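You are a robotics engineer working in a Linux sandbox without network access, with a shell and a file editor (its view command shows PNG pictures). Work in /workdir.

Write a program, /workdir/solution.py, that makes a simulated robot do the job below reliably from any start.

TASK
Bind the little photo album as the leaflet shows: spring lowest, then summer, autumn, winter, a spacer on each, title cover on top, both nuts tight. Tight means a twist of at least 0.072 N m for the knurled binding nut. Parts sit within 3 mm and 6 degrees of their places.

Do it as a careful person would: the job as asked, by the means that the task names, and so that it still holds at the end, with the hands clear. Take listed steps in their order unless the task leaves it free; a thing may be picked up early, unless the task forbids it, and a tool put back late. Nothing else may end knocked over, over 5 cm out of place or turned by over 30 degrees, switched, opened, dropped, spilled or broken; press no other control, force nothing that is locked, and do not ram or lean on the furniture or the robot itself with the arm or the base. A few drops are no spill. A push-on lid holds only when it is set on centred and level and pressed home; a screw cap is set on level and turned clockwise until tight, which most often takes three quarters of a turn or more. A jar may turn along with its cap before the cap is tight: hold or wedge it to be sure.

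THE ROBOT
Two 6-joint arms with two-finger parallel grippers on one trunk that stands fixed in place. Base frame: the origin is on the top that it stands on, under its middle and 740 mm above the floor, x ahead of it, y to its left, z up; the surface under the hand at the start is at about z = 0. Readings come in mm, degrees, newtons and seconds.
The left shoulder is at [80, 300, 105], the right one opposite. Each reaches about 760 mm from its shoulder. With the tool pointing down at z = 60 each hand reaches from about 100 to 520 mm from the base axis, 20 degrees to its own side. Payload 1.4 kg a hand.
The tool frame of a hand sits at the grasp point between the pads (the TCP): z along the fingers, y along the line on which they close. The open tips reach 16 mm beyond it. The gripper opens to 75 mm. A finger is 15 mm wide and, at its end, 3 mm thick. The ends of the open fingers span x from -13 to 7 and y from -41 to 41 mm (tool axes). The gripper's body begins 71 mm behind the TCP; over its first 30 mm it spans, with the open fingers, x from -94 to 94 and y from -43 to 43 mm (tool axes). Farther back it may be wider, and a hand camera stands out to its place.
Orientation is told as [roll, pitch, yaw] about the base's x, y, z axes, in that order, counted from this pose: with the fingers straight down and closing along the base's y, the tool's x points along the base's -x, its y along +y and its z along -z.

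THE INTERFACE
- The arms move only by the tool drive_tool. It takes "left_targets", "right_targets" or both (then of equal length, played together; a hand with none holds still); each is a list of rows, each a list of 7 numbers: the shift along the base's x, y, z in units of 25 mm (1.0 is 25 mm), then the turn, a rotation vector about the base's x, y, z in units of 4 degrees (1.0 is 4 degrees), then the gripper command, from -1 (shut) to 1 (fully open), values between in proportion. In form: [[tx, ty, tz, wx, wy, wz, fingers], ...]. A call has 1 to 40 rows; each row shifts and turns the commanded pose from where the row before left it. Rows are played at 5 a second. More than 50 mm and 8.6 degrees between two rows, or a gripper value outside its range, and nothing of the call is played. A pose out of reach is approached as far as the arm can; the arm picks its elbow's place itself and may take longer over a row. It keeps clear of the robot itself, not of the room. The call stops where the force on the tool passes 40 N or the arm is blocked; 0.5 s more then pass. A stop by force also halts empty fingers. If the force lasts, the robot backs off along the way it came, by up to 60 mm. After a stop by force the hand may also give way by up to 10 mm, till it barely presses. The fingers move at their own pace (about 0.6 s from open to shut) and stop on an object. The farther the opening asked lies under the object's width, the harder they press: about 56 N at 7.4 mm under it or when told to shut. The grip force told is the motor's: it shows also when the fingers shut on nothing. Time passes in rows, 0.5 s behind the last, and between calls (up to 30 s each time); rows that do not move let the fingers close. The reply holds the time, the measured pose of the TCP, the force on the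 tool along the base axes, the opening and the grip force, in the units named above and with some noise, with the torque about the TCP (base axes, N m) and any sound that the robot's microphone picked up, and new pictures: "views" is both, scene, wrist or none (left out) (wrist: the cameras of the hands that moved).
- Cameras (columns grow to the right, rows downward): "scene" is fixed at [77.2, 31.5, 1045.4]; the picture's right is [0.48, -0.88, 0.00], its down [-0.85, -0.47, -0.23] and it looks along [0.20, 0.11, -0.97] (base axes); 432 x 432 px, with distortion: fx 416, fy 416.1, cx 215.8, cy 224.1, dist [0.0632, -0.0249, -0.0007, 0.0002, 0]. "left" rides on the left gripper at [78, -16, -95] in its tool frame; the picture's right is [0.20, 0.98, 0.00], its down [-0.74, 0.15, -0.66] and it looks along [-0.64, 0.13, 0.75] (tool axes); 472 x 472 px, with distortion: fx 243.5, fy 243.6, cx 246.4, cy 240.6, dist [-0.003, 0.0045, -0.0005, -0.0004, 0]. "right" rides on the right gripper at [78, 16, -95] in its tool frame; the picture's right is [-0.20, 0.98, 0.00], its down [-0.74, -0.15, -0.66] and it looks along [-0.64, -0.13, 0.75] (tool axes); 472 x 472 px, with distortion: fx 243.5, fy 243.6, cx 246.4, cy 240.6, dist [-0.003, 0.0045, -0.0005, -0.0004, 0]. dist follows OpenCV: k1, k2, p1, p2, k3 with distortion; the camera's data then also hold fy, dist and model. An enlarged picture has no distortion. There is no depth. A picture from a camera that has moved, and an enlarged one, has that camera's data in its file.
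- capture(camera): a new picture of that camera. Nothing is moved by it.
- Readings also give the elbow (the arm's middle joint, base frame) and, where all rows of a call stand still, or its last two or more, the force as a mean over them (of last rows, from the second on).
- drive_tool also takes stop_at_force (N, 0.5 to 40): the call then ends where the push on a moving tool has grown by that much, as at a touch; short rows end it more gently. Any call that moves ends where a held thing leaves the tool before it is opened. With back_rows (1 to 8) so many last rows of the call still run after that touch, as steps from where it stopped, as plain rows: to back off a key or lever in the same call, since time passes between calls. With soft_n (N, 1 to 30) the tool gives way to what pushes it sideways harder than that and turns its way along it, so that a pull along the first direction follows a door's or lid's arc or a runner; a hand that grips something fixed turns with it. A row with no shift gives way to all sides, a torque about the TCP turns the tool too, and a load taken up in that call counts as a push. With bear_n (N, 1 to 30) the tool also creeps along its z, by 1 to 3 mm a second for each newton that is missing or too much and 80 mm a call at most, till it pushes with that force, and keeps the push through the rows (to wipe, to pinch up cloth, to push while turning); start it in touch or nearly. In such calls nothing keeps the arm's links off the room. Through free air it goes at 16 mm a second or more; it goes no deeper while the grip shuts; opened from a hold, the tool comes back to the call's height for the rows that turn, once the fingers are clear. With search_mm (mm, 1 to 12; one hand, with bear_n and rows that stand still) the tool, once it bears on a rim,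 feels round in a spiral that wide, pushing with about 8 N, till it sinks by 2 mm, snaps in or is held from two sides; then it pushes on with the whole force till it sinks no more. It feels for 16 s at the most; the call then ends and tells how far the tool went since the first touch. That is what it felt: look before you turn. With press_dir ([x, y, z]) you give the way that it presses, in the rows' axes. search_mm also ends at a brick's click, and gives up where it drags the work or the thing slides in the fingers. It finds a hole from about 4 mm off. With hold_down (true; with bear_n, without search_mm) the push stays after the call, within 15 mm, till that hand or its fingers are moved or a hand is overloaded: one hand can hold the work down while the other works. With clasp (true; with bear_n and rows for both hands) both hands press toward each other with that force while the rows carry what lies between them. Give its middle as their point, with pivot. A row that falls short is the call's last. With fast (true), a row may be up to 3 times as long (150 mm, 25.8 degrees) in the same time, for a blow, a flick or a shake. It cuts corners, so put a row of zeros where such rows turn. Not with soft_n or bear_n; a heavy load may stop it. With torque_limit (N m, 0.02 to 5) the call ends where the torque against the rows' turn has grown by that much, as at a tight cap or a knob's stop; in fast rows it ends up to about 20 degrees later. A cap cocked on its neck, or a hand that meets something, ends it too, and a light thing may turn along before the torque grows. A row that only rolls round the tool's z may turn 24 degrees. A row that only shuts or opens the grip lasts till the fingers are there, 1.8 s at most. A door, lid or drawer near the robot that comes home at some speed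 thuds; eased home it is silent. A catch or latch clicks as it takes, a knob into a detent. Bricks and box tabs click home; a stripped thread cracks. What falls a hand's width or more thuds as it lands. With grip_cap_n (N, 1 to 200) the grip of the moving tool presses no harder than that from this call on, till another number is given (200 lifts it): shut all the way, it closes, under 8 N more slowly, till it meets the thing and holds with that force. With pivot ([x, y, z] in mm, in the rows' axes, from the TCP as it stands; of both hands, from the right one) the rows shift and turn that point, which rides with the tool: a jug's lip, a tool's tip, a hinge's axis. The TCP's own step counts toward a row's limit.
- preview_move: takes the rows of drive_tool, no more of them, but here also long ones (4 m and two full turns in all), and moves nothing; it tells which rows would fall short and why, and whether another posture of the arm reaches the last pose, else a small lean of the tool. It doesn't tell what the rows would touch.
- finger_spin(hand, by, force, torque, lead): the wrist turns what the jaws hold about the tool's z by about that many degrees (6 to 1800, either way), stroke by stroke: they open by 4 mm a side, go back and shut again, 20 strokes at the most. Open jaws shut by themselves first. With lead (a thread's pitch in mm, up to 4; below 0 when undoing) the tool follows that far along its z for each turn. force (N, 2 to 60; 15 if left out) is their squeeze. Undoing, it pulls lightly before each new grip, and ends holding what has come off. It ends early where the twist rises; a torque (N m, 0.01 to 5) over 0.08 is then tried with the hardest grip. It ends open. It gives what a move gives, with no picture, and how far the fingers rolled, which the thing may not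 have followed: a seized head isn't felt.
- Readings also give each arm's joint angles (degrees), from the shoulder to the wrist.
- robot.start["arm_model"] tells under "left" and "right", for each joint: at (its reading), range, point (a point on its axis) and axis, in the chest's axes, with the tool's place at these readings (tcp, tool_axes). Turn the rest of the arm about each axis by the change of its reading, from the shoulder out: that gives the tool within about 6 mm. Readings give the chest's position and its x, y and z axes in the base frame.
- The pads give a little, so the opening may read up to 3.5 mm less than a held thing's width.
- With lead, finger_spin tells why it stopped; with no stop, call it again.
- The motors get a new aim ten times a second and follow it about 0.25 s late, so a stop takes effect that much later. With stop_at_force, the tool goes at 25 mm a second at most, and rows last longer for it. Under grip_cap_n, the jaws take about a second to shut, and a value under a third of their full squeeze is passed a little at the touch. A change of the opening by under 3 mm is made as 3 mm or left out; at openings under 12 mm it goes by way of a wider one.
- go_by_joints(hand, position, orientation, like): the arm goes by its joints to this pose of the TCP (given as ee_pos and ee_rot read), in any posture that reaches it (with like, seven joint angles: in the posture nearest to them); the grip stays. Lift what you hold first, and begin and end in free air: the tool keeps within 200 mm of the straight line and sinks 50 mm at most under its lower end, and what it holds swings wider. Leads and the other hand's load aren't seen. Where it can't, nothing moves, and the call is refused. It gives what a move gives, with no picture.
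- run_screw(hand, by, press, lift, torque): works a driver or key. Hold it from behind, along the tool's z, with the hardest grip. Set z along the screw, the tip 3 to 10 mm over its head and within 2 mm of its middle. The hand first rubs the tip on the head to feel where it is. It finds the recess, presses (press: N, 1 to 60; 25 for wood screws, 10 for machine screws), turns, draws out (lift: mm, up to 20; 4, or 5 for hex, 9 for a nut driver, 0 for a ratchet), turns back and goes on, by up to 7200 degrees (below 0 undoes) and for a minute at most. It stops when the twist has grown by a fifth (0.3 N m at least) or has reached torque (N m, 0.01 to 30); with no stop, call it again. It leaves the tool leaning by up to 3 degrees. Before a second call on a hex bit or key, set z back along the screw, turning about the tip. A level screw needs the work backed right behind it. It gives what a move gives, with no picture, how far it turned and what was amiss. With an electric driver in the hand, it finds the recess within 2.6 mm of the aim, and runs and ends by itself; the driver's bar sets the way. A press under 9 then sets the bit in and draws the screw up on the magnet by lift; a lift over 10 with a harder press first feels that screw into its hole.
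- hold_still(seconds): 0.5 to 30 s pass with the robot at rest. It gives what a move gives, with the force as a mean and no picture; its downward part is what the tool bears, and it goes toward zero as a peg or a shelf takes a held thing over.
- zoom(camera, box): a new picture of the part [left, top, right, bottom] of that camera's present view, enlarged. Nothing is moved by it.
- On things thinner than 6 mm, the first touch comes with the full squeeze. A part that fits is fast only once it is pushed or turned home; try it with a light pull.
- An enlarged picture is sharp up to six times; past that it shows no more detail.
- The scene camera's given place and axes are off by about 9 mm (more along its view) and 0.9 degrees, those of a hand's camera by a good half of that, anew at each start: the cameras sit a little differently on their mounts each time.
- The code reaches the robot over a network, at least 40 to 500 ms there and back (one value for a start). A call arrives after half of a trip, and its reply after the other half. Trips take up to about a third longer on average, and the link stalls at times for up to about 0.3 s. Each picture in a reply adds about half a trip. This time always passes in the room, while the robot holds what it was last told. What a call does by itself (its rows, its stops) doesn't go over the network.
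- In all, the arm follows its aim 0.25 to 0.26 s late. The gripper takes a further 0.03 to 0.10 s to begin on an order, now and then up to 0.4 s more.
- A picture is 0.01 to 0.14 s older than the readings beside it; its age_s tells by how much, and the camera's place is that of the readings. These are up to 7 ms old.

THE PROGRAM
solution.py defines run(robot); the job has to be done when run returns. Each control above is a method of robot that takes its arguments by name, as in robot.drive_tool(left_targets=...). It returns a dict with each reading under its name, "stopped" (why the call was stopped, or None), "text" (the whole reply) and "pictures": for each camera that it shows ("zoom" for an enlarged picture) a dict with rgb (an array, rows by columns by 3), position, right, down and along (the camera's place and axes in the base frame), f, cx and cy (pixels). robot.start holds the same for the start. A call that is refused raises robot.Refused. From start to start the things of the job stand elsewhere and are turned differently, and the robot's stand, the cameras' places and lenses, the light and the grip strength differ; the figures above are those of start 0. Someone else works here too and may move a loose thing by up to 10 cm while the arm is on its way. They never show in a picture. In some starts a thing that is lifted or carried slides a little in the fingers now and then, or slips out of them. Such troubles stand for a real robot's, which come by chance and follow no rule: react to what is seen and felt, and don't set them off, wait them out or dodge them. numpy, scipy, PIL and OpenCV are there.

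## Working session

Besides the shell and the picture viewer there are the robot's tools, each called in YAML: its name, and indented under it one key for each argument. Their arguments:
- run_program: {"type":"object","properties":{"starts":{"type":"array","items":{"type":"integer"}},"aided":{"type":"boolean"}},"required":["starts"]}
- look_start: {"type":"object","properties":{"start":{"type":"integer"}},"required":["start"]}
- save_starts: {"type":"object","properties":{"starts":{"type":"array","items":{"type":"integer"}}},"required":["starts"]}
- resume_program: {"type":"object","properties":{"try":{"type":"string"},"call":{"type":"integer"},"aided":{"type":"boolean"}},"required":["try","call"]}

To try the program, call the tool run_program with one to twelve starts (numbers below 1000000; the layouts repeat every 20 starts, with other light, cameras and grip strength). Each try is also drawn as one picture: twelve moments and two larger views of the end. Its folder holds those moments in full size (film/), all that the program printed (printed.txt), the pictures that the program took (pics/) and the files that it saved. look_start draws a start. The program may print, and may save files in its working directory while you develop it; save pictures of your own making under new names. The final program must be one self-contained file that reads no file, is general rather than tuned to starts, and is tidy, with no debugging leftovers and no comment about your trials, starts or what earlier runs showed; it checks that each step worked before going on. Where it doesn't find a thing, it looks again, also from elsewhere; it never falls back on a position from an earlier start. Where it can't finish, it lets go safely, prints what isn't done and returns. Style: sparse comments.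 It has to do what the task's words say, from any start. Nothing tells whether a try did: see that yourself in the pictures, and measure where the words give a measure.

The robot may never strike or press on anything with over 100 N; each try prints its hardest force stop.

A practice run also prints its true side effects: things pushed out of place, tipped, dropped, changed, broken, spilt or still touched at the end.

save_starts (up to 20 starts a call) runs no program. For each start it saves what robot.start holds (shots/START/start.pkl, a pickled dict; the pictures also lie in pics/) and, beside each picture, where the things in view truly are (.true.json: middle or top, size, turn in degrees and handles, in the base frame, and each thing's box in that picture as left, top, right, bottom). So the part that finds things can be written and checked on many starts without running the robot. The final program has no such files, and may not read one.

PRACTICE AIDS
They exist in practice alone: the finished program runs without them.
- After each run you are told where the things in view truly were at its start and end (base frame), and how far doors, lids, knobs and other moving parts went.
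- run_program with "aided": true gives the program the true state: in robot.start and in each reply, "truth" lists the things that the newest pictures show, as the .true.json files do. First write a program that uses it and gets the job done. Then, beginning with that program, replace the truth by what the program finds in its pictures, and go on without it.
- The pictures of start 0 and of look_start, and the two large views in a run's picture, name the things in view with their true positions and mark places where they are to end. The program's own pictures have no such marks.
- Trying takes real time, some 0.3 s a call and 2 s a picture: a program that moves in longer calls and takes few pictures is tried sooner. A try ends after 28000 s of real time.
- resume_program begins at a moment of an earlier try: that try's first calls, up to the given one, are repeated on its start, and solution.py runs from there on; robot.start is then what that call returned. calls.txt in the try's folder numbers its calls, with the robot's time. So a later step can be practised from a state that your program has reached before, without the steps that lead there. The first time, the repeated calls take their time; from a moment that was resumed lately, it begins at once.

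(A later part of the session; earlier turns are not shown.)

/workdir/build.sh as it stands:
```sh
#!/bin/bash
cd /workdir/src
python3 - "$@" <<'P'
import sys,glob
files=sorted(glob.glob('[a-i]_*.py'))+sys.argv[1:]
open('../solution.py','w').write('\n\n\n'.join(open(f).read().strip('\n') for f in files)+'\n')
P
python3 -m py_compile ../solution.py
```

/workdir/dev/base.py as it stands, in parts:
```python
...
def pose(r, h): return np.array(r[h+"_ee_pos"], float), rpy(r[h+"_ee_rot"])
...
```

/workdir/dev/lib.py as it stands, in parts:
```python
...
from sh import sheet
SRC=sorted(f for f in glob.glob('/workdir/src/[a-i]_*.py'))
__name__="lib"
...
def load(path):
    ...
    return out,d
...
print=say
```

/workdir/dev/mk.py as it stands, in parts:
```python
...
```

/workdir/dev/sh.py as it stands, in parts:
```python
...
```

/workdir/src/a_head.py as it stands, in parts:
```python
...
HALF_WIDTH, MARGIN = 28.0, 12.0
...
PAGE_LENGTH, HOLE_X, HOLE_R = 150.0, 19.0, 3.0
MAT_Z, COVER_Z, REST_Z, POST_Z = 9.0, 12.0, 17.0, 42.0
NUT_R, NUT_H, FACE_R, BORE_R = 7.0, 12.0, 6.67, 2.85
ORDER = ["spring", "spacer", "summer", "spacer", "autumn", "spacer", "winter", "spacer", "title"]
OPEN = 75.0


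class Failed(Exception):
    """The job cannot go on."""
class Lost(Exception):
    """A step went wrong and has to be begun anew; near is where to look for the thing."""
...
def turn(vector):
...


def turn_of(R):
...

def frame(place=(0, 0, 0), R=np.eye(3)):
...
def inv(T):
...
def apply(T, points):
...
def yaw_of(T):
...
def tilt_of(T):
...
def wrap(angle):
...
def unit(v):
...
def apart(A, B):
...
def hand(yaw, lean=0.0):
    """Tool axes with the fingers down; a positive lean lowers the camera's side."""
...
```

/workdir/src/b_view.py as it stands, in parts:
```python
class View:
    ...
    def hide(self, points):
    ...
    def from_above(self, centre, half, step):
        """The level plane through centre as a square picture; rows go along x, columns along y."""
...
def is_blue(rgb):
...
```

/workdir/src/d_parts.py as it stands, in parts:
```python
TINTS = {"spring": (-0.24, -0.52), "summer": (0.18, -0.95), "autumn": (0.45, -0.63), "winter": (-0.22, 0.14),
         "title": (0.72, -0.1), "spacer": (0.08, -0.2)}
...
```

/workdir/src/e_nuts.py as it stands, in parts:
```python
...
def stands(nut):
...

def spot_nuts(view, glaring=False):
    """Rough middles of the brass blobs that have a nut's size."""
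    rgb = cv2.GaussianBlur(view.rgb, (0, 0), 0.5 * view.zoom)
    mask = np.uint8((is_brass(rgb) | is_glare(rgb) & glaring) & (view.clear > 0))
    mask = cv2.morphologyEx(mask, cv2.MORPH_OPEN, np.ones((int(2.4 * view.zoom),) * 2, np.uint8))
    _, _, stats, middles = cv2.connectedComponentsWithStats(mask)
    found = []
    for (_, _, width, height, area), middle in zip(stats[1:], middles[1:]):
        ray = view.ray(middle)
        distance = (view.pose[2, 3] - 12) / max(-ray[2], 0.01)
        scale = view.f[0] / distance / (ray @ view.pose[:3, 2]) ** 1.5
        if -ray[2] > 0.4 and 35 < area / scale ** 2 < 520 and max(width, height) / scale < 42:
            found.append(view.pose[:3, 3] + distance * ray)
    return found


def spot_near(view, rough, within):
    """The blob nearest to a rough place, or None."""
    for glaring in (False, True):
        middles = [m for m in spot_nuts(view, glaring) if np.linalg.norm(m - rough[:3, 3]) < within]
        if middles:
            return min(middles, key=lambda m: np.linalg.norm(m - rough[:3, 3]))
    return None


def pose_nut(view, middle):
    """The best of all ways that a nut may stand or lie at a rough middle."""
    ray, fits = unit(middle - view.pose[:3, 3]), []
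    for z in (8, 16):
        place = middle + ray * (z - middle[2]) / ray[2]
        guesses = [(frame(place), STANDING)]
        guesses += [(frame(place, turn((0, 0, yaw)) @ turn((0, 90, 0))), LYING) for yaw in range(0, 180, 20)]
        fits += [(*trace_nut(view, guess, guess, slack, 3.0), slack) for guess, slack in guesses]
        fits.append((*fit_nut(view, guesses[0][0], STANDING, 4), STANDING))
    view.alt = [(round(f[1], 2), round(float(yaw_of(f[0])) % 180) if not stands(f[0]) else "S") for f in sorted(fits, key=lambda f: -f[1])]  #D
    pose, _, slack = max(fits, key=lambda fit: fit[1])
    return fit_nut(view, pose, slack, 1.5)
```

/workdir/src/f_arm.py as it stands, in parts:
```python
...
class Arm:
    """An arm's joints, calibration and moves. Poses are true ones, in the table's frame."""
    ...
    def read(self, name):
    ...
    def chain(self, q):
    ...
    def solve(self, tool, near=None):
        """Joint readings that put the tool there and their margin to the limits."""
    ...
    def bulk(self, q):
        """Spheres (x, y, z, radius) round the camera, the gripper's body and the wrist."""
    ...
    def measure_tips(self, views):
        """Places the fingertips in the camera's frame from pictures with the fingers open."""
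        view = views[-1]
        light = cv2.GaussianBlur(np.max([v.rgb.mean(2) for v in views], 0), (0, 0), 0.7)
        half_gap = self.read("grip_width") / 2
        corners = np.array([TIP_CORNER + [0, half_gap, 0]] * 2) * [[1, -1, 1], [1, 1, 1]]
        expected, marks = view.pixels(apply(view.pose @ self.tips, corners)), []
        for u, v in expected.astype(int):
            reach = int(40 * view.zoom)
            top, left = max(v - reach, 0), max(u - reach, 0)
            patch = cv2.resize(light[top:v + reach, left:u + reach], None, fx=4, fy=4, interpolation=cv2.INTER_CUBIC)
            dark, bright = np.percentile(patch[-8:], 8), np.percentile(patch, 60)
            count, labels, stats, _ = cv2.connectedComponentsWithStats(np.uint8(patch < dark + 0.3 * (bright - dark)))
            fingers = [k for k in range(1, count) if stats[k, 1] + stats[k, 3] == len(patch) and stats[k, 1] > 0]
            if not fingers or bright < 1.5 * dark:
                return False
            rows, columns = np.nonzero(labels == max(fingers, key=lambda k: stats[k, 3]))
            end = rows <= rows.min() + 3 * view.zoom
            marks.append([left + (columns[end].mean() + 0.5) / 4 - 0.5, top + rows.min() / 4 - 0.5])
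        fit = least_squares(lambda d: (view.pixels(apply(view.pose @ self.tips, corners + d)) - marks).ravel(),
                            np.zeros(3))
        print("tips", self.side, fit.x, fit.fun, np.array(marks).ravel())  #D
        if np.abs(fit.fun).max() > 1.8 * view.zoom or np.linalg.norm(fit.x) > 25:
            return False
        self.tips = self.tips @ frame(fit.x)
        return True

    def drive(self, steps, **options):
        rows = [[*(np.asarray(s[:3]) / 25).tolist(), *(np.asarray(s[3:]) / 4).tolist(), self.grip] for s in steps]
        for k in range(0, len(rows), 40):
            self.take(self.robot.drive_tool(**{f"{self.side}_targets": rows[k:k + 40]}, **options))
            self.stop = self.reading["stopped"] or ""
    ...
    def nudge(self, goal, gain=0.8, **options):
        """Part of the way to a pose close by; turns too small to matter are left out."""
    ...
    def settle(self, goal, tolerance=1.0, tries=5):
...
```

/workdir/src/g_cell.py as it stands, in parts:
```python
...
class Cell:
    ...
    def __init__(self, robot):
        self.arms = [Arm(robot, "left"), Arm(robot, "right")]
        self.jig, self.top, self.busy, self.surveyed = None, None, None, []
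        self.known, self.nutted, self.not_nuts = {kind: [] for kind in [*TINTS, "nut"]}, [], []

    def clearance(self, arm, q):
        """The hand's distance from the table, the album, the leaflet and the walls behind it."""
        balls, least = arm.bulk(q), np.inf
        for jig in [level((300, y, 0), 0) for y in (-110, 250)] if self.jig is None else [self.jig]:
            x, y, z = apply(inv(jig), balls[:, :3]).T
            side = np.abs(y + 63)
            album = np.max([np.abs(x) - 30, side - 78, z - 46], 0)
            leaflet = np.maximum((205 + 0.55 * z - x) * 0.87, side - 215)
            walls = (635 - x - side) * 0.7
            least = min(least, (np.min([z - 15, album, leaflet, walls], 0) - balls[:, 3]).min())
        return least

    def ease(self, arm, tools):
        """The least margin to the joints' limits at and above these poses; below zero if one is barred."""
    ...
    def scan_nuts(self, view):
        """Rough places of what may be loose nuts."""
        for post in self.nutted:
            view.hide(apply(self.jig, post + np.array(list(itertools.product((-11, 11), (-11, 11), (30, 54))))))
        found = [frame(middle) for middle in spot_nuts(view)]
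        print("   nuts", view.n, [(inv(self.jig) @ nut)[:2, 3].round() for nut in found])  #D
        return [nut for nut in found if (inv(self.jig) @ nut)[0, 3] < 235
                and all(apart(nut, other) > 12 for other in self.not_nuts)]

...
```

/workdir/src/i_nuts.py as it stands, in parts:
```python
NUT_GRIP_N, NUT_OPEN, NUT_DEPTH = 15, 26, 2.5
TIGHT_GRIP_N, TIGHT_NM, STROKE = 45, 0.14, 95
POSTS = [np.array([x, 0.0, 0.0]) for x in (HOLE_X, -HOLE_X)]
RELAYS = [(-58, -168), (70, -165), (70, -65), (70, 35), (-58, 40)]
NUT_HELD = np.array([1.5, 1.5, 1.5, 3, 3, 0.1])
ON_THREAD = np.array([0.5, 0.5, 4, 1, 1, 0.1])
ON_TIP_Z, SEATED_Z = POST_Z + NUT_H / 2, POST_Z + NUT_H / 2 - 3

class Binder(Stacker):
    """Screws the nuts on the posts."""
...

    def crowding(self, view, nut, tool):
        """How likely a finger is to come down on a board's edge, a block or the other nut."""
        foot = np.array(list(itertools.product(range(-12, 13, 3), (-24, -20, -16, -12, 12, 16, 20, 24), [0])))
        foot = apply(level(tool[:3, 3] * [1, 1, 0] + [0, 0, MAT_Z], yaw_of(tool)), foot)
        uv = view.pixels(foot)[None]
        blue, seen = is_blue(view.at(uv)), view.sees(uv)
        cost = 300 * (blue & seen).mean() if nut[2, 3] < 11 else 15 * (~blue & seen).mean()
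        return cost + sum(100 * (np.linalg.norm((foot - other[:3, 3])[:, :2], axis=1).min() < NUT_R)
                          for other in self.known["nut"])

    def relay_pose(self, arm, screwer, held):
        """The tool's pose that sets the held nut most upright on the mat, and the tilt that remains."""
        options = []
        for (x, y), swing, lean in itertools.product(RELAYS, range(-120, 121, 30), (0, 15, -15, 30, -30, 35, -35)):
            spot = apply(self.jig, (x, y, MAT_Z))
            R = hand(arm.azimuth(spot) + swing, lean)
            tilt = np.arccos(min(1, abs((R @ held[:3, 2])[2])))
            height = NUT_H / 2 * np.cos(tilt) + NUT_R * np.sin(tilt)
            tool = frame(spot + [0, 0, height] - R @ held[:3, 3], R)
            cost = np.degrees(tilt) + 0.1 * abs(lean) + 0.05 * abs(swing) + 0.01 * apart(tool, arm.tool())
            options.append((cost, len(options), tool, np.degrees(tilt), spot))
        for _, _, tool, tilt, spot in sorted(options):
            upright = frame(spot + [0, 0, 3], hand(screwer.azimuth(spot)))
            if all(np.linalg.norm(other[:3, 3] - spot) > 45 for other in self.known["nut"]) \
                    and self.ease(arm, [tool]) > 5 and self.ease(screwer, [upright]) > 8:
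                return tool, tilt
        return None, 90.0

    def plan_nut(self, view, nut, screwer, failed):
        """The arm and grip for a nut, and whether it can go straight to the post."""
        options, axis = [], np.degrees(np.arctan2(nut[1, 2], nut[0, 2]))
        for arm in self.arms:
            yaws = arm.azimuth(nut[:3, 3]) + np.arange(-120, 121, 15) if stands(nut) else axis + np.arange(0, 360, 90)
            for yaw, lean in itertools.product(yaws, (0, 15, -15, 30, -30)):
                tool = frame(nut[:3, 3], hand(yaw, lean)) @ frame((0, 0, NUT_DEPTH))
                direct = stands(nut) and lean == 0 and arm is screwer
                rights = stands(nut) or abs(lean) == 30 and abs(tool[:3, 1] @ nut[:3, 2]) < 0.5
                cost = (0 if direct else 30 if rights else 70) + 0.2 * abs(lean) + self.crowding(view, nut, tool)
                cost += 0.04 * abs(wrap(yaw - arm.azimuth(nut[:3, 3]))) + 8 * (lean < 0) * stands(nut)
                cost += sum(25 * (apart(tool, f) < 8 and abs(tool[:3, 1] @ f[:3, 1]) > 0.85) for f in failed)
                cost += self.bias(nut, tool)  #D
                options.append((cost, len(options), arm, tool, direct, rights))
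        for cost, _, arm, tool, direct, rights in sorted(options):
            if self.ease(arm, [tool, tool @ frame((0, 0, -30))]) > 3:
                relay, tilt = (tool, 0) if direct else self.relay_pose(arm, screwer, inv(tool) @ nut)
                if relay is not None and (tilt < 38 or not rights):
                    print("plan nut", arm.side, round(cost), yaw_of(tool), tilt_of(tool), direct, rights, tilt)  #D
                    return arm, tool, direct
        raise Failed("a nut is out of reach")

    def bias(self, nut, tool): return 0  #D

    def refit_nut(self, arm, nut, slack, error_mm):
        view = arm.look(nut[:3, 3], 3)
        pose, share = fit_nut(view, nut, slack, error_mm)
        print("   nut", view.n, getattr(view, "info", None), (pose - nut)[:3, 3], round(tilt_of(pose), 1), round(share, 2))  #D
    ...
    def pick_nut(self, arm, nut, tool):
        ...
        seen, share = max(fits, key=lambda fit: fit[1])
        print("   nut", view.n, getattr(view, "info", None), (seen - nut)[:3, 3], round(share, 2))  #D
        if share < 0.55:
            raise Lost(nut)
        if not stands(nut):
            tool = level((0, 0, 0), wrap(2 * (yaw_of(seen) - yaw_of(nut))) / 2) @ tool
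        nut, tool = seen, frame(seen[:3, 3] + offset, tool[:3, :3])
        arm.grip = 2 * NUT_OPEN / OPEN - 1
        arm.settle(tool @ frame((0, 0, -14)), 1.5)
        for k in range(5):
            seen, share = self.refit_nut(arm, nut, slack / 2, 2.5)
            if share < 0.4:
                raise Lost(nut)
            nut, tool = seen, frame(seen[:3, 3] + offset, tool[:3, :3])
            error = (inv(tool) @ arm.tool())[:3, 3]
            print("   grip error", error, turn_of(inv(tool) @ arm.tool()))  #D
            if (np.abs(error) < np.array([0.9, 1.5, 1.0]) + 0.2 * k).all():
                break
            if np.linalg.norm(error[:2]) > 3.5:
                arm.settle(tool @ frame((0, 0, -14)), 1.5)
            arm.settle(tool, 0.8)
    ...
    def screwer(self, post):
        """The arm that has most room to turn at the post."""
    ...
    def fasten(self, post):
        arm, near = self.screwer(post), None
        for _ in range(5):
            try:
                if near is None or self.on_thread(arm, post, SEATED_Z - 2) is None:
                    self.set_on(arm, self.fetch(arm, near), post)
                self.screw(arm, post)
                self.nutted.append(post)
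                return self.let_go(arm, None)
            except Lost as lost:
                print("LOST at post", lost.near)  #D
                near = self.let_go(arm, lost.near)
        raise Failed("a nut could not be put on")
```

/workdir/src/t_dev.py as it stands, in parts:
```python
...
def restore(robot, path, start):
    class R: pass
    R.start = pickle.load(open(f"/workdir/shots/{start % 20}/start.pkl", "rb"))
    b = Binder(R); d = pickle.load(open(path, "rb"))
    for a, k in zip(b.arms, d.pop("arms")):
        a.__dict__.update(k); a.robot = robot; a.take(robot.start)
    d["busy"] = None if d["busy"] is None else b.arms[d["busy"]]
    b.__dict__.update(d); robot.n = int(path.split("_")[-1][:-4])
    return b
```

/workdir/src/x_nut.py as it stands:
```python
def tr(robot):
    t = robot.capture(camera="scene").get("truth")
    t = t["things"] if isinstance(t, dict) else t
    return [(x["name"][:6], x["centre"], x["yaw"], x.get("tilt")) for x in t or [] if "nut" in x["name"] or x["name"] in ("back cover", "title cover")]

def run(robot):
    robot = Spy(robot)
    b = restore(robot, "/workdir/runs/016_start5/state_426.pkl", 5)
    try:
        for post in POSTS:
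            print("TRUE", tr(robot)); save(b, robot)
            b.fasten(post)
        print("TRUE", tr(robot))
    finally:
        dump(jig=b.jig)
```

```bash
cd /workdir/dev; cat > pv2.py <<'E'
from lib import *
data=pickle.load(open('pv.pkl','rb'))
class R: start=pickle.load(open('/workdir/shots/5/start.pkl','rb'))
arm=Arm(R,'right')
D=[]
for az,z,yaw,lean,r in data:
    T=frame(arm.base+r*turn((0,0,az))[:,0]+[0,0,z],hand(az+yaw,lean)); q,m=arm.solve(T)
    if q is not None: D.append((T,arm.chain(q)[1],z,yaw,lean,r))
def seg(P,a,b):
    t=np.clip((P-a)@(b-a)/((b-a)@(b-a)),0,1); return np.linalg.norm(P-a-t[:,None]*(b-a),axis=1)
cam=inv(arm.tips)[:3,3]; print(cam)
def gaps(p,T,piv):
    P=apply(T,[[p[0],p[1],p[2]],[p[0],-p[1],p[2]],cam+[p[7],0,p[8]]]); rad=np.array([p[3],p[3],24])
    return np.minimum(seg(P,arm.base,arm.base+[0,0,p[4]])-p[5],seg(P,piv[1],piv[2])-p[6])-rad
def f(p): return np.r_[[gaps(p,T,piv).min() for T,piv,*_ in D],(p-p0)*w]
for p0,w in ((np.array([-20,62,-95,22,100,60,40,0,0.]),np.array([9,9,9,9,.01,.01,.01,9,9])),(np.array([-20,62,-95,22,100,60,40,0,0.]),np.full(9,.05))):
    r=least_squares(f,p0); print(r.x, np.abs(r.fun[:len(D)]).mean(), r.fun[:len(D)].min(), r.fun[:len(D)].max())
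    print([(d[2],d[3],d[4],round(e)) for d,e in zip(D,r.fun) if abs(e)>9])
E
python3 pv2.py; python3 -c "
import json
print([(t['name'],t['size']) for t in json.load(open('/workdir/shots/0/pics/000_scene.true.json'))['things'] if 'board' in t['name']])"
```

```text
[  77.4    15.93 -110.17]
[-19.4   61.43 -94.03  22.37 103.66  55.5   46.32  -0.42  -0.57] 9.79704624300256 -30.17301545678126 35.669919966863844
[(5, -120, -15, 25), (5, -120, -30, 23), (5, -90, 0, -15), (5, -90, 15, -18), (5, -90, 30, -13), (5, -90, -30, 17), (5, -60, 30, -15), (5, -60, -15, 20), (5, -60, -30, 36), (5, 0, 30, 12), (5, 0, -30, -12), (5, 30, 30, 21), (5, 30, -30, -12), (5, 60, 30, -19), (5, 90, 0, -19), (5, 90, 15, -18), (5, 90, 30, -12), (5, 90, -15, -12), (5, 120, -15, -14), (5, 120, -30, -30), (80, -120, 0, 11), (80, -60, 0, 20), (80, -60, 15, 12), (80, -60, -15, 26), (80, 0, 0, -18), (80, 30, 0, -20), (80, 30, 15, -9), (80, 30, 30, -12), (80, 60, 0, 20), (80, 60, 15, 12), (80, 60, -15, 11), (80, 120, 0, 12)]
[-22.62  26.6  -75.17  44.74  -0.1   90.17  46.55  -1.13 -27.8 ] 5.088463372991788 -33.42823544991842 25.156219918909713
[(5, -120, -15, 25), (5, -120, -30, 16), (5, -60, -30, 12), (5, 90, -30, -17), (5, 120, -15, -10), (5, 120, -30, -33), (80, -60, -15, 10), (80, -30, 30, -11), (80, 60, -15, 9)]
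[('blue craft board', [170.0, 244.0, 17.0]), ('blue craft board', [170.0, 244.0, 17.0]), ('blue craft board', [250.0, 240.0, 17.0])]
```

```bash
cd /workdir; python3 - <<'E'
def sub(p,a,b,n=1):
    p='/workdir/src/'+p; s=open(p).read(); assert s.count(a)>=1,(p,a); open(p,'w').write(s.replace(a,b))
sub('e_nuts.py','''def spot_nuts(view, glaring=False):
    """Rough middles of the brass blobs that have a nut's size."""''','''def spot_nuts(view, z, glaring=False):
    """Rough middles, taken to be at that height, of the brass blobs that have a nut's size."""''')
sub('e_nuts.py','(view.pose[2, 3] - 12) /','(view.pose[2, 3] - z) /')
sub('e_nuts.py','for m in spot_nuts(view, glaring) if','for m in spot_nuts(view, rough[2, 3], glaring) if')
sub('e_nuts.py','    for z in (8, 16):\n','    for z in (8, 16) if middle[2] < 25 else (middle[2],):\n')
sub('g_cell.py','''        for post in self.nutted:
            view.hide(apply(self.jig, post + np.array(list(itertools.product((-11, 11), (-11, 11), (30, 54))))))
        found = [frame(middle) for middle in spot_nuts(view)]
        print("   nuts", view.n, [(inv(self.jig) @ nut)[:2, 3].round() for nut in found])  #D
        return [nut for nut in found if (inv(self.jig) @ nut)[0, 3] < 235
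''','''        def over_album(middle):
            x, y, _ = apply(inv(self.jig), middle)
            return abs(x) < HALF_WIDTH + 2 and abs(y + 63) < PAGE_LENGTH / 2 + 2

        for k, post in enumerate(POSTS):
            r, top = (11, 54) if k < self.nutted else (4, POST_Z)
            view.hide(apply(self.jig, post + np.array(list(itertools.product((-r, r), (-r, r), (30, top))))))
        found = [frame(middle) for z in (12, 41) for middle in spot_nuts(view, z) if over_album(middle) == (z > 30)]
        print("   nuts", view.n, [(inv(self.jig) @ nut)[:3, 3].round() for nut in found])  #D
        return [nut for nut in found if (inv(self.jig) @ nut)[0, 3] < 235
''')
sub('g_cell.py','''self.nutted, self.not_nuts = {kind: [] for kind in [*TINTS, "nut"]}, [], []''','''self.nutted, self.not_nuts = {kind: [] for kind in [*TINTS, "nut"]}, 0, []''')
sub('i_nuts.py','self.nutted.append(post)','self.nutted += 1')
sub('i_nuts.py','POSTS = [np.array([x, 0.0, 0.0]) for x in (HOLE_X, -HOLE_X)]\n','')
sub('a_head.py','OPEN = 75.0\n','POSTS = [np.array([x, 0.0, 0.0]) for x in (HOLE_X, -HOLE_X)]\nOPEN = 75.0\n')
sub('g_cell.py','''        """The hand's distance from the table, the album, the leaflet and the walls behind it."""
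        balls, least = arm.bulk(q), np.inf
''','''        """The hand's distance from its arm's foot, the table, the album, the leaflet and the walls."""
        balls = arm.bulk(q)
        foot = np.interp(balls[:4, 2], (130, 180), (70, 38)) + balls[:4, 3]
        least = (np.linalg.norm(balls[:4, :2] - arm.base[:2], axis=1) - foot).min()
''')
sub('f_arm.py','''                return True
            self.nudge(goal)
''','''                return True
            if self.read("force") @ unit((at - goal)[:3, 3]) > 8:
                print("      blocked", self.read("force"))  #D
                break
            self.nudge(goal)
''')
s=open('/workdir/src/i_nuts.py').read()
a=s.index('    def crowding('); b=s.index('    def relay_pose(')
s=s[:a]+'''    def crowding(self, view, nut, tools):
        """For each grip, how far the open fingers come too near a board's edge, a block, a post or the other nut."""
        half, step = 45, 0.75
        points, rgb, seen = view.from_above(np.r_[nut[:2, 3], MAT_Z], half, step)
        mat = cv2.morphologyEx(np.uint8(is_blue(rgb) & seen), cv2.MORPH_OPEN, np.ones((3, 3), np.uint8))
        to_board = step * cv2.distanceTransform(1 - mat, cv2.DIST_L2, 5) - MAT_BORDER
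        others = [other[:3, 3] for other in self.known["nut"]] + list(apply(self.jig, POSTS))
        costs = []
        for tool in tools:
            fingers = apply(tool, FINGER_ENDS)
            i, j = np.rint((fingers - points[0, 0])[:, :2] / step).astype(int).T
            if nut[2, 3] < 11:
                cost = 12 * np.max((2.5 - to_board[i, j]) * (fingers[:, 2] < MAT_Z + 2), initial=0)
            else:
                cost = 15 * ((to_board[i, j] > 2 - MAT_BORDER) & seen[i, j]).mean() * (nut[2, 3] < 25)
            gap = min(np.linalg.norm((fingers - other)[:, :2], axis=1).min() for other in others)
            costs.append(cost + 12 * max(0, NUT_R + 2 - gap))
        return costs

'''+s[b:]
a=s.index('    def plan_nut('); b=s.index('    def bias(')
s=s[:a]+'''    def plan_nut(self, view, nut, screwer, failed):
        """The arm and grip for a nut, and whether it can go straight to the post."""
        grips, axis = [], np.degrees(np.arctan2(nut[1, 2], nut[0, 2]))
        for arm in self.arms:
            azimuth = arm.azimuth(nut[:3, 3])
            yaws = azimuth + np.arange(-105, 106, 15) if stands(nut) else axis + np.arange(0, 360, 90)
            for yaw, lean, aside in itertools.product(yaws, (0, 15, -15, 30, -30), (0,) if stands(nut) else (0, 3, -3)):
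                tool = frame(nut[:3, 3], hand(yaw, lean)) @ frame((aside, 0, NUT_DEPTH))
                direct = stands(nut) and lean == 0 and arm is screwer
                rights = stands(nut) or abs(lean) == 30 and abs(tool[:3, 1] @ nut[:3, 2]) < 0.5
                cost = (0 if direct else 30 if rights else 60) + 0.2 * abs(lean) + 2 * abs(aside)
                cost += 0.04 * abs(wrap(yaw - azimuth)) + 8 * (lean < 0) * stands(nut)
                cost += sum(25 * (apart(tool, f) < 8 and np.linalg.norm(turn_of(tool @ inv(f))) < 20) for f in failed)
                cost += self.bias(nut, tool)  #D
                if aside * lean >= 0 or abs(lean) < 30:
                    grips.append((cost, arm, tool, direct, rights))
        costs = np.array([grip[0] for grip in grips]) + self.crowding(view, nut, [grip[2] for grip in grips])
        for k in np.argsort(costs):
            _, arm, tool, direct, rights = grips[k]
            if self.ease(arm, [tool, tool @ frame((0, 0, -30))]) > 3:
                relay, tilt = (tool, 0) if direct else self.relay_pose(arm, screwer, inv(tool) @ nut)
                if relay is not None and (tilt < 38 or not rights):
                    print("plan nut", arm.side, round(grips[k][0]), round(costs[k]), round(yaw_of(tool)), round(180 - tilt_of(tool)), (inv(tool) @ nut)[:3, 2:].T.ravel(), direct, rights, round(tilt))  #D
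                    return arm, tool, direct
        raise Failed("a nut is out of reach")

'''+s[b:]
s=s.replace('''ON_TIP_Z, SEATED_Z''','''FINGER_ENDS = np.array([[x, y, -h] for h in (0, 3, 6, 9) for x in np.linspace(7.5, -7 - 0.4 * h, 4)
                        for y in (-17, -12, -7, 7, 12, 17)])
MAT_BORDER = 4.0
ON_TIP_Z, SEATED_Z''')
s=s.replace('''        arm.settle(tool @ frame((0, 0, -14)), 1.5)
        for k in range(5):
''','''        arm.settle(tool @ frame((0, 0, -14)), 1.5)
        if apart(arm.tool(), tool) > 20 or np.linalg.norm(turn_of(tool @ inv(arm.tool()))) > 5:
            raise Lost(nut)
        for k in range(5):
''')
open('/workdir/src/i_nuts.py','w').write(s)
E
cat > dev/tp.py <<'E'
from lib import *
import time
class R: start=pickle.load(open('/workdir/shots/5/start.pkl','rb'))
b=Binder(R); d=pickle.load(open('../runs/016_start5/state_426.pkl','rb'))
for a,k in zip(b.arms,d.pop('arms')): a.__dict__.update(k)
b.__dict__.update(d); b.busy=None
V,_=load('../runs/023_start5/log.pkl')
import lib; 
for i in (7,23,31):
    v=V[i]; nut=v.calls[-1][-1][0]; t=time.time()
    try: b.plan_nut(v,nut,b.arms[1],[])
    except Failed as e: print(e)
    print(time.time()-t)
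for post in POSTS: print(b.screwer(post).side)
E
cd dev; python3 tp.py
```

```text
plan nut right 62 68 -5 0 [-1.    0.    0.01  0.    0.   -2.5 ] False False 55
0.09508991241455078
plan nut right 62 62 -5 0 [ 1.    0.    0.01  0.    0.   -2.5 ] False False 55
0.07795190811157227
plan nut right 62 62 -5 0 [ 1.   -0.    0.01  0.    0.   -2.5 ] False False 55
0.07744288444519043
right
right
```

```bash
cd /workdir; python3 - <<'E'
def sub(p,a,b,n=1):
    p='/workdir/src/'+p; s=open(p).read(); assert s.count(a)>=1,(p,a); open(p,'w').write(s.replace(a,b))
sub('i_nuts.py','tool = frame(nut[:3, 3], hand(yaw, lean)) @ frame((aside, 0, NUT_DEPTH))','tool = frame(nut[:3, 3] + aside * nut[:3, 2], hand(yaw, lean)) @ frame((0, 0, NUT_DEPTH))')
sub('i_nuts.py','''                if aside * lean >= 0 or abs(lean) < 30:
                    grips.append''','''                grips.append''')
sub('i_nuts.py','''            cost = np.degrees(tilt) + 0.1 * abs(lean)''','''            cost = (np.degrees(tilt) if tilt < 0.66 else 150 - np.degrees(tilt)) + 0.1 * abs(lean)''')
sub('i_nuts.py','sets the held nut most upright on the mat, and the tilt that remains.','sets the held nut upright on the mat, or else flat, and the nut\'s tilt then.')
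sub('i_nuts.py','''            upright = frame(spot + [0, 0, 3], hand(screwer.azimuth(spot)))
''','''            upright = frame(spot + [0, 0, 3], hand(screwer.azimuth(spot) + 60))
''')
E
cd dev; python3 tp.py; cd ..; ./build.sh t_dev.py x_nut.py
```

```text
plan nut right 62 68 -5 0 [-1.    0.    0.01  0.    0.   -2.5 ] False False 90
0.10547256469726562
plan nut right 62 62 -5 0 [ 1.    0.    0.01  0.    0.   -2.5 ] False False 90
0.1001882553100586
plan nut right 62 62 -5 0 [ 1.   -0.    0.01  0.    0.   -2.5 ] False False 90
0.10037684440612793
right
right
```

resume_program:
  try: "016_start5"
  call: 426
  aided: true

```text
start 5: the program crashed; ended at 720 s after 7 calls; force stops 0; side effects: none; picture: runs/025_start5/film.png
truly, at the start (base frame, mm): green album page middle [342.0, -344.0, 20.0], turned -90.0 degrees; spacer strip middle [417.0, -12.0, 19.0], turned -90.0 degrees; yellow album page middle [450.0, 185.0, 20.0], turned -93.0 degrees; spacer strip middle [417.0, -70.0, 19.0], turned -90.0 degrees; orange album page middle [429.0, -344.0, 20.0], turned -90.0 degrees; spacer strip middle [417.0, -128.0, 19.0], turned -90.0 degrees; blue album page middle [363.0, 190.0, 20.0], turned -93.0 degrees; spacer strip middle [417.0, -186.0, 19.0], turned -90.0 degrees; title cover middle [277.0, 195.0, 19.0], turned -93.0 degrees; knurled binding nut middle [209.0, -393.0, 6.0], turned 87.0 degrees; blue craft board middle [363.0, 190.0, 9.0], turned -93.0 degrees; blue craft board middle [342.0, -344.0, 9.0], turned -90.0 degrees; blue craft board middle [342.0, -99.0, 9.0], turned -90.0 degrees; back cover middle [302.0, -99.0, 26.0], turned -90.0 degrees; leaflet middle [607.0, -99.0, 133.0], turned -90.0 degrees
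truly, at the end (base frame, mm): green album page middle [302.0, -99.0, 14.0], turned -90.0 degrees; spacer strip middle [301.0, -36.0, 15.0], turned -90.0 degrees; yellow album page middle [301.0, -99.0, 19.0], turned -90.0 degrees; spacer strip middle [301.0, -36.0, 20.0], turned -91.0 degrees; orange album page middle [300.0, -99.0, 24.0], turned -91.0 degrees; spacer strip middle [302.0, -36.0, 25.0], turned -91.0 degrees; blue album page middle [301.0, -99.0, 29.0], turned -91.0 degrees; spacer strip middle [301.0, -36.0, 30.0], turned -90.0 degrees; title cover middle [302.0, -98.0, 33.0], turned -90.0 degrees; knurled binding nut middle [245.0, -438.0, 6.0], turned 2.0 degrees; knurled binding nut middle [209.0, -393.0, 6.0], turned 87.0 degrees; blue craft board middle [342.0, -344.0, 9.0], turned -90.0 degrees; back cover middle [302.0, -99.0, 26.0], turned -90.0 degrees; blue craft board middle [342.0, -99.0, 9.0], turned -90.0 degrees; leaflet middle [607.0, -99.0, 133.0], turned -90.0 degrees; blue craft board middle [363.0, 190.0, 9.0], turned -93.0 degrees
Traceback (most recent call last):
  File "solution.py", line 1596, in run
    b.fasten(post)
    ~~~~~~~~^^^^^^
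  File "solution.py", line 1544, in fasten
    self.set_on(arm, self.fetch(arm, near), post)
                     ~~~~~~~~~~^^^^^^^^^^^
  File "solution.py", line 1429, in fetch
    rough = self.locate("nut", ["nut"], near) if rough is None else rough
            ~~~~~~~~~~~^^^^^^^^^^^^^^^^^^^^^^
  File "solution.py", line 1061, in locate
    self.survey(spot, [k for k in wanted if k in ("spacer", "nut") or not self.known[k]],
    ~~~~~~~~~~~^^^^^^^^^^^^^^^^^^^^^^^^^^^^^^^^^^^^^^^^^^^^^^^^^^^^^^^^^^^^^^^^^^^^^^^^^^
  File "solution.py", line 1040, in survey
    found = self.scan_nuts(view) if kind == "nut" else self.scan(view, kind, spot, 200, z + THICK[kind])
            ~~~~~~~~~~~~~~^^^^^^
  File "solution.py", line 1017, in scan_nuts
    r, top = (11, 54) if k < self.nutted else (4, POST_Z)
                         ^^^^^^^^^^^^^^^
TypeError: '<' not supported between instances of 'int' and 'list'
```

```bash
cd /workdir; sed -i 's/    b.__dict__.update(d); robot.n/    if isinstance(d["nutted"], list): d["nutted"] = len(d["nutted"])\n    b.__dict__.update(d); robot.n/' src/t_dev.py; ./build.sh t_dev.py x_nut.py
```

```text
(no output)
```

resume_program:
  try: "016_start5"
  call: 426
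  aided: true

```text
start 5: the program crashed; ended at 1180 s after 293 calls; force stops 0; side effects: none; picture: runs/026_start5/film.png
truly, at the start (base frame, mm): green album page middle [342.0, -344.0, 20.0], turned -90.0 degrees; spacer strip middle [417.0, -12.0, 19.0], turned -90.0 degrees; yellow album page middle [450.0, 185.0, 20.0], turned -93.0 degrees; spacer strip middle [417.0, -70.0, 19.0], turned -90.0 degrees; orange album page middle [429.0, -344.0, 20.0], turned -90.0 degrees; spacer strip middle [417.0, -128.0, 19.0], turned -90.0 degrees; blue album page middle [363.0, 190.0, 20.0], turned -93.0 degrees; spacer strip middle [417.0, -186.0, 19.0], turned -90.0 degrees; title cover middle [277.0, 195.0, 19.0], turned -93.0 degrees; knurled binding nut middle [209.0, -393.0, 6.0], turned 87.0 degrees; blue craft board middle [363.0, 190.0, 9.0], turned -93.0 degrees; blue craft board middle [342.0, -344.0, 9.0], turned -90.0 degrees; blue craft board middle [342.0, -99.0, 9.0], turned -90.0 degrees; back cover middle [302.0, -99.0, 26.0], turned -90.0 degrees; leaflet middle [607.0, -99.0, 133.0], turned -90.0 degrees
truly, at the end (base frame, mm): green album page middle [302.0, -99.0, 14.0], turned -90.0 degrees; spacer strip middle [301.0, -36.0, 15.0], turned -90.0 degrees; yellow album page middle [301.0, -99.0, 19.0], turned -90.0 degrees; spacer strip middle [301.0, -36.0, 20.0], turned -91.0 degrees; orange album page middle [300.0, -99.0, 24.0], turned -91.0 degrees; spacer strip middle [302.0, -36.0, 25.0], turned -91.0 degrees; blue album page middle [301.0, -99.0, 29.0], turned -91.0 degrees; spacer strip middle [301.0, -36.0, 30.0], turned -90.0 degrees; title cover middle [302.0, -98.0, 33.0], turned -90.0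 degrees; knurled binding nut middle [245.0, -204.0, 15.0], turned 113.0 degrees; knurled binding nut middle [188.0, -300.0, 7.0], turned -178.0 degrees; back cover middle [302.0, -99.0, 26.0], turned -90.0 degrees; blue craft board middle [342.0, -99.0, 9.0], turned -90.0 degrees; blue craft board middle [342.0, -344.0, 9.0], turned -90.0 degrees; leaflet middle [607.0, -99.0, 133.0], turned -90.0 degrees; blue craft board middle [363.0, 190.0, 9.0], turned -93.0 degrees
Traceback (most recent call last):
  File "solution.py", line 1597, in run
    b.fasten(post)
    ~~~~~~~~^^^^^^
  File "solution.py", line 1544, in fasten
    self.set_on(arm, self.fetch(arm, near), post)
                     ~~~~~~~~~~^^^^^^^^^^^
  File "solution.py", line 1444, in fetch
    raise Failed("no nut could be taken")
<run_path>.Failed: no nut could be taken
```

```bash
cd /workdir; grep -v "settle\|jig " runs/026_start5/trace.txt | cut -c1-190 | head -120
```

```text
TRUE [('title ', [302.0, -98.0, 33.0], -90.0, 0), ('knurle', [245.0, -438.0, 6.0], 2.0, 90), ('knurle', [209.0, -393.0, 6.0], 87.0, 90), ('back c', [302.0, -99.0, 26.0], -90.0, 0)]
STATE 427
   detour [109. 111. 112. 113. 115. 116. 118. 119. 120. 122. 123. 125. 126. 122. 112. 102.  93.  84.  76.  67.  60.  52.  45.  38.  31.  24.  18.  12.   7.   2.  -3.  -7. -10. -12. -12. -11.
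   8.  15.  24.  33.  42.]
   nuts 0 [array([ -59., -403.,   12.]), array([ -95., -363.,   12.]), array([ -95., -355.,   12.])]
LOST nut [ 189.54 -419.22   12.  ]
   nuts 3 [array([ -61., -404.,   12.]), array([-118., -267.,   12.])]
inspect 4 [(48, 52), (0, 0), (18, 18)] [ -58.49 -403.81    8.21  -70.74   68.67   70.41] 0.94 [(0.94, 90), (0.94, 90), (0.94, 90), (0.94, 90)]
plan nut right 44 59 -90 30 [ 0.87 -0.   -0.5   2.61 -0.   -3.99] False True 25
   nut 5 [(27, 54), (6, 20), (16, 18)] [ 1.53 -1.79 -1.52] 0.49
LOST nut [ 223.98 -469.19    8.21]
   nuts 6 [array([ -59., -403.,   12.])]
inspect 7 [(47, 52), (0, 0), (18, 18)] [ -58.39 -403.97    8.16  -70.98   68.63   70.56] 0.93 [(0.93, 90), (0.92, 90), (0.92, 90), (0.92, 90)]
plan nut right 68 68 -90 0 [ 1.   -0.    0.01  3.   -0.   -2.48] False False 90
   nut 8 [(41, 52), (18, 20), (18, 18)] [ 0.48  0.25 -1.28] 0.85
   nut 9 [(39, 52), (19, 20), (18, 18)] [ 0.26 -0.    0.47] 91.1 0.84
   grip error [  0.75   0.07 -14.27] [-0.23  0.05  0.19]
   nut 10 [(35, 52), (18, 20), (17, 18)] [0.43 0.48 0.22] 91.2 0.77
   grip error [-0.01  0.5   0.43] [-0.08  0.18  0.07]
   width 12.2 18.0
   in hand 11 [(18, 17), (20, 20), (9, 7)] [ 1.   -0.01  0.02  2.24 -0.25 -3.34] 1.04
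   in hand 12 [(18, 19), (20, 20), (9, 8)] [ 1.   -0.01  0.07  2.51 -0.15 -2.37] 0.99
inspect 13 [(28, 52), (0, 0), (0, 0)] [ -54.77 -166.73   11.8   -84.72   58.23   84.3 ] 0.53 [(0.49, 105), (0.47, 119), (0.46, 23), (0.42, 25)]
inspect 14 [(33, 52), (0, 0), (14, 18)] [ -54.9  -169.87   10.1   -17.68   87.17   18.17] 0.67 [(0.66, 21), (0.66, 22), (0.63, 21), (0.57, 21)]
plan nut right 60 138 21 0 [-1.    0.   -0.03  0.    0.   -2.5 ] False False 88
   nut 15 [(33, 52), (12, 20), (16, 18)] [-2.41  2.81  4.07] 0.65
   nut 16 [(45, 52), (20, 20), (17, 18)] [-0.53 -0.46  1.36] 88.9 0.92
   grip error [ -0.19   0.74 -12.81] [-0.12  0.23 -0.12]
   nut 17 [(45, 52), (20, 20), (17, 18)] [ 0.07 -0.35 -0.14] 89.1 0.92
   grip error [-0.22  0.6   0.08] [-0.09  0.16 -0.04]
   width 12.2 13.5
   in hand 18 [(16, 16), (20, 20), (7, 8)] [-1.    0.   -0.    0.19 -0.2  -2.48] 0.99
   in hand 19 [(17, 16), (20, 20), (8, 8)] [-1.   -0.    0.    0.17 -0.23 -2.47] 1.01
inspect 20 [(34, 52), (6, 20), (14, 18)] [ -55.87 -168.33   14.    -18.1    88.56   18.13] 0.55 [(0.55, 21), (0.46, 23), (0.45, 120), (0.44, 120)]
inspect 21 [(35, 52), (0, 0), (14, 18)] [ -54.18 -169.58   10.67  -17.61   87.23   18.34] 0.68 [(0.67, 21), (0.65, 21), (0.61, 21), (0.61, 21)]
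plan nut right 60 138 21 0 [-1.    0.   -0.03  0.    0.   -2.5 ] False False 88
   nut 22 [(30, 52), (13, 20), (16, 18)] [-2.29  1.91  3.83] 0.65
   nut 23 [(38, 52), (20, 20), (17, 18)] [-0.57 -0.18  1.04] 89.1 0.84
   grip error [ -0.67  -0.04 -13.53] [ 0.03  0.09 -0.01]
   nut 24 [(44, 52), (20, 20), (13, 18)] [-0.39 -0.14  0.06] 89.2 0.88
   grip error [ 0.35 -0.22  0.86] [0.03 0.24 0.01]
   width 12.2 18.0
   in hand 25 [(16, 16), (20, 20), (8, 7)] [-1.    0.   -0.01 -0.23 -0.16 -3.35] 1.01
   in hand 26 [(16, 16), (20, 20), (7, 7)] [-1.    0.   -0.   -0.22 -0.17 -3.37] 1.0
inspect 27 [(23, 52), (0, 0), (0, 0)] [ -59.9  -169.5    23.04  -90.16   53.19   89.86] 0.44 [(0.45, 119), (0.43, 29), (0.43, 124), (0.42, 108)]
inspect 28 [(34, 52), (0, 0), (14, 18)] [ -55.09 -170.5     9.98  -17.78   87.28   18.24] 0.68 [(0.65, 22), (0.64, 22), (0.63, 21), (0.6, 21)]
plan nut right 60 138 21 0 [-1.    0.   -0.02  0.    0.   -2.5 ] False False 89
   nut 29 [(32, 52), (13, 20), (16, 18)] [-2.35  2.67  4.55] 0.66
   nut 30 [(42, 52), (19, 20), (17, 18)] [-0.8  -0.21  0.89] 89.1 0.88
   grip error [ -0.33  -0.19 -13.44] [-0.22  0.2  -0.2 ]
   nut 31 [(46, 52), (20, 20), (15, 18)] [0.07 0.18 0.14] 89.3 0.91
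   grip error [0.37 0.1  0.09] [ 0.1   0.07 -0.05]
   width 12.5 12.1
   in hand 32 [(16, 16), (20, 20), (8, 8)] [-1.    0.01 -0.   -0.32 -0.16 -2.66] 1.0
   in hand 33 [(16, 16), (20, 20), (8, 8)] [-1.    0.   -0.   -0.2  -0.12 -2.85] 1.0
inspect 34 [(34, 52), (5, 20), (15, 18)] [ -57.35 -168.55   14.    -18.19   88.38   18.27] 0.55 [(0.54, 22), (0.47, 119), (0.43, 121), (0.42, 123)]
inspect 35 [(35, 52), (0, 0), (14, 18)] [ -55.58 -170.12    9.96  -17.88   87.23   18.34] 0.69 [(0.68, 22), (0.65, 22), (0.64, 21), (0.63, 21)]
plan nut right 60 138 21 0 [-1.   -0.   -0.03  0.    0.   -2.5 ] False False 89
   nut 36 [(33, 52), (11, 20), (16, 18)] [-2.71  2.34  4.45] 0.64
   nut 37 [(44, 52), (20, 20), (17, 18)] [-0.44 -0.6   1.13] 89.1 0.91
   grip error [ -0.85  -0.48 -14.02] [-0.12 -0.   -0.19]
   nut 38 [(44, 52), (20, 20), (13, 18)] [-0.06  0.33 -0.12] 89.2 0.88
   grip error [ 0.06 -0.21 -0.2 ] [-0.14  0.07 -0.12]
   width 12.5 15.8
   in hand 39 [(16, 16), (20, 20), (8, 7)] [-1.    0.01 -0.01 -0.88 -0.19 -3.9 ] 1.01
   in hand 40 [(16, 16), (20, 20), (8, 7)] [-1.    0.   -0.01 -0.8  -0.15 -3.99] 1.01
inspect 41 [(24, 52), (0, 0), (0, 0)] [ -58.8  -169.19   21.96  -90.87   52.49   90.59] 0.46 [(0.45, 119), (0.45, 106), (0.44, 28), (0.42, 122)]
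inspect 42 [(34, 52), (0, 0), (15, 18)] [ -54.48 -169.98   10.12  -17.76   87.04   17.98] 0.68 [(0.63, 21), (0.61, 22), (0.61, 22), (0.6, 21)]
plan nut right 60 138 21 0 [-1.   -0.   -0.03  0.    0.   -2.5 ] False False 88
   nut 43 [(33, 52), (9, 20), (16, 18)] [-2.28  1.99  4.19] 0.62
   nut 44 [(43, 52), (20, 20), (18, 18)] [-0.74  0.05  1.23] 89.0 0.9
   grip error [ -0.38  -0.03 -11.98] [-0.12  0.17  0.16]
   nut 45 [(44, 52), (20, 20), (16, 18)] [ 0.07  0.04 -0.  ] 89.1 0.9
   grip error [ 0.3  -0.08 -0.32] [-0.14  0.12  0.14]
   width 12.5 11.6
   in hand 46 [(17, 16), (20, 20), (7, 8)] [-1.    0.   -0.01 -0.17 -0.14 -2.39] 1.01
   in hand 47 [(18, 16), (20, 20), (6, 8)] [-1.    0.   -0.01 -0.16 -0.13 -2.41] 1.01
inspect 48 [(34, 52), (5, 20), (13, 18)] [ -56.01 -167.51   13.61  -18.58   88.45   18.62] 0.54 [(0.54, 22), (0.49, 119), (0.49, 120), (0.48, 24)]
inspect 49 [(34, 52), (0, 0), (14, 18)] [ -54.58 -168.88   10.16  -17.96   87.04   18.49] 0.67 [(0.66, 23), (0.64, 21), (0.64, 23), (0.59, 21)]
plan nut right 60 138 21 0 [-1.   -0.   -0.03  0.    0.   -2.5 ] False False 88
   nut 50 [(31, 52), (9, 20), (16, 18)] [-2.07  1.84  4.24] 0.62
   nut 51 [(36, 52), (20, 20), (16, 18)] [-0.68  0.29  0.99] 88.9 0.82
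   grip error [ -1.13  -1.08 -14.03] [-0.12  0.17 -0.48]
   nut 52 [(44, 52), (19, 20), (16, 18)] [-0.56 -0.1   0.41] 89.0 0.88
   grip error [-0.47  0.02 -0.25] [-0.05  0.06  0.01]
   width 12.5 12.2
   in hand 53 [(16, 16), (20, 20), (7, 8)] [-1.    0.01 -0.01 -0.15 -0.14 -2.99] 0.99
   in hand 54 [(16, 16), (20, 20), (8, 8)] [-1.    0.   -0.01 -0.17 -0.15 -2.97] 1.0
inspect 55 [(34, 52), (4, 20), (14, 18)] [ -57.4  -168.73   13.76  -18.5    88.32   18.59] 0.52 [(0.55, 22), (0.49, 120), (0.46, 28), (0.44, 29)]
inspect 56 [(34, 52), (0, 0), (13, 18)] [ -55.45 -169.87   10.39  -18.09   87.08   18.6 ] 0.66 [(0.65, 23), (0.64, 23), (0.64, 21), (0.64, 21)]
plan nut right 60 138 22 0 [-1.   -0.   -0.03  0.    0.   -2.5 ] False False 88
   nut 57 [(33, 52), (11, 20), (16, 18)] [-2.77  2.15  4.01] 0.64
   nut 58 [(44, 52), (20, 20), (17, 18)] [-0.65 -0.05  1.2 ] 89.1 0.91
   grip error [ -0.66   0.91 -13.06] [-0.18 -0.1  -0.06]
   nut 59 [(44, 52), (20, 20), (15, 18)] [ 0.38 -0.46  0.01] 89.2 0.9
   grip error [-0.07  0.65  0.1 ] [-0.14  0.16 -0.14]
   width 12.2 18.0
   in hand 60 [(16, 16), (20, 20), (7, 7)] [-1.    0.   -0.    0.23 -0.18 -3.65] 1.0
   in hand 61 [(16, 15), (20, 20), (7, 7)] [-1.    0.    0.    0.32 -0.17 -3.78] 1.01
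inspect 62 [(34, 52), (6, 20), (14, 18)] [ -56.1  -167.12   13.25  -18.45   88.56   18.47] 0.56 [(0.55, 22), (0.45, 118), (0.42, 29), (0.42, 'S')]
inspect 63 [(34, 52), (0, 0), (14, 18)] [ -54.11 -169.24   10.26  -18.01   87.     18.53] 0.68 [(0.67, 22), (0.66, 22), (0.63, 20), (0.59, 21)]
plan nut right 60 138 21 0 [-1.    0.   -0.03  0.    0.   -2.5 ] False False 88
   nut 64 [(33, 52), (15, 20), (16, 18)] [-2.74  2.15  4.48] 0.7
   nut 65 [(37, 52), (20, 20), (16, 18)] [-0.03 -0.02  0.73] 89.0 0.83
   grip error [ -1.21  -0.55 -13.35] [-0.16  0.17 -0.12]
   nut 66 [(43, 52), (20, 20), (16, 18)] [-0.43 -0.35  0.32] 89.1 0.89
   grip error [-0.84 -0.1   0.8 ] [0.13 0.06 0.11]
   width 12.2 17.8
   in hand 67 [(18, 15), (20, 20), (7, 7)] [-1.    0.   -0.    1.38 -0.18 -3.44] 1.06
   in hand 68 [(18, 15), (20, 20), (7, 7)] [-1.    0.01 -0.    1.48 -0.16 -3.61] 1.05
inspect 69 [(34, 52), (8, 20), (14, 18)] [ -56.59 -168.07   13.34  -18.57   88.36   18.64] 0.58 [(0.5, 23), (0.5, 120), (0.49, 119), (0.48, 106)]
inspect 70 [(35, 52), (0, 0), (14, 18)] [ -55.14 -169.58   10.82  -18.1    87.37   18.52] 0.69 [(0.66, 22), (0.65, 23), (0.64, 21), (0.64, 21)]
plan nut right 60 138 21 0 [-1.   -0.   -0.02  0.    0.   -2.5 ] False False 89
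   nut 71 [(28, 52), (12, 20), (16, 18)] [-2.55  2.27  3.56] 0.61
   nut 72 [(38, 52), (19, 20), (18, 18)] [-0.26  0.43  0.69] 89.2 0.83
   grip error [ -0.67  -0.68 -14.13] [-0.12 -0.04 -0.14]
   nut 73 [(46, 52), (20, 20), (16, 18)] [-0.24 -0.54  0.7 ] 89.2 0.93
   grip error [-0.88  0.5   1.44] [0.15 0.11 0.02]
   nut 74 [(45, 52), (20, 20), (14, 18)] [ 0.13 -0.44 -0.05] 89.3 0.9
   grip error [-0.93  0.56  0.04] [0.15 0.08 0.09]
```

```bash
cd /workdir/dev; python3 mk.py ../runs/026_start5/log.pkl "[0,1,3,5,13,14,15,20]" 4 380
```

```text
(no output)
```

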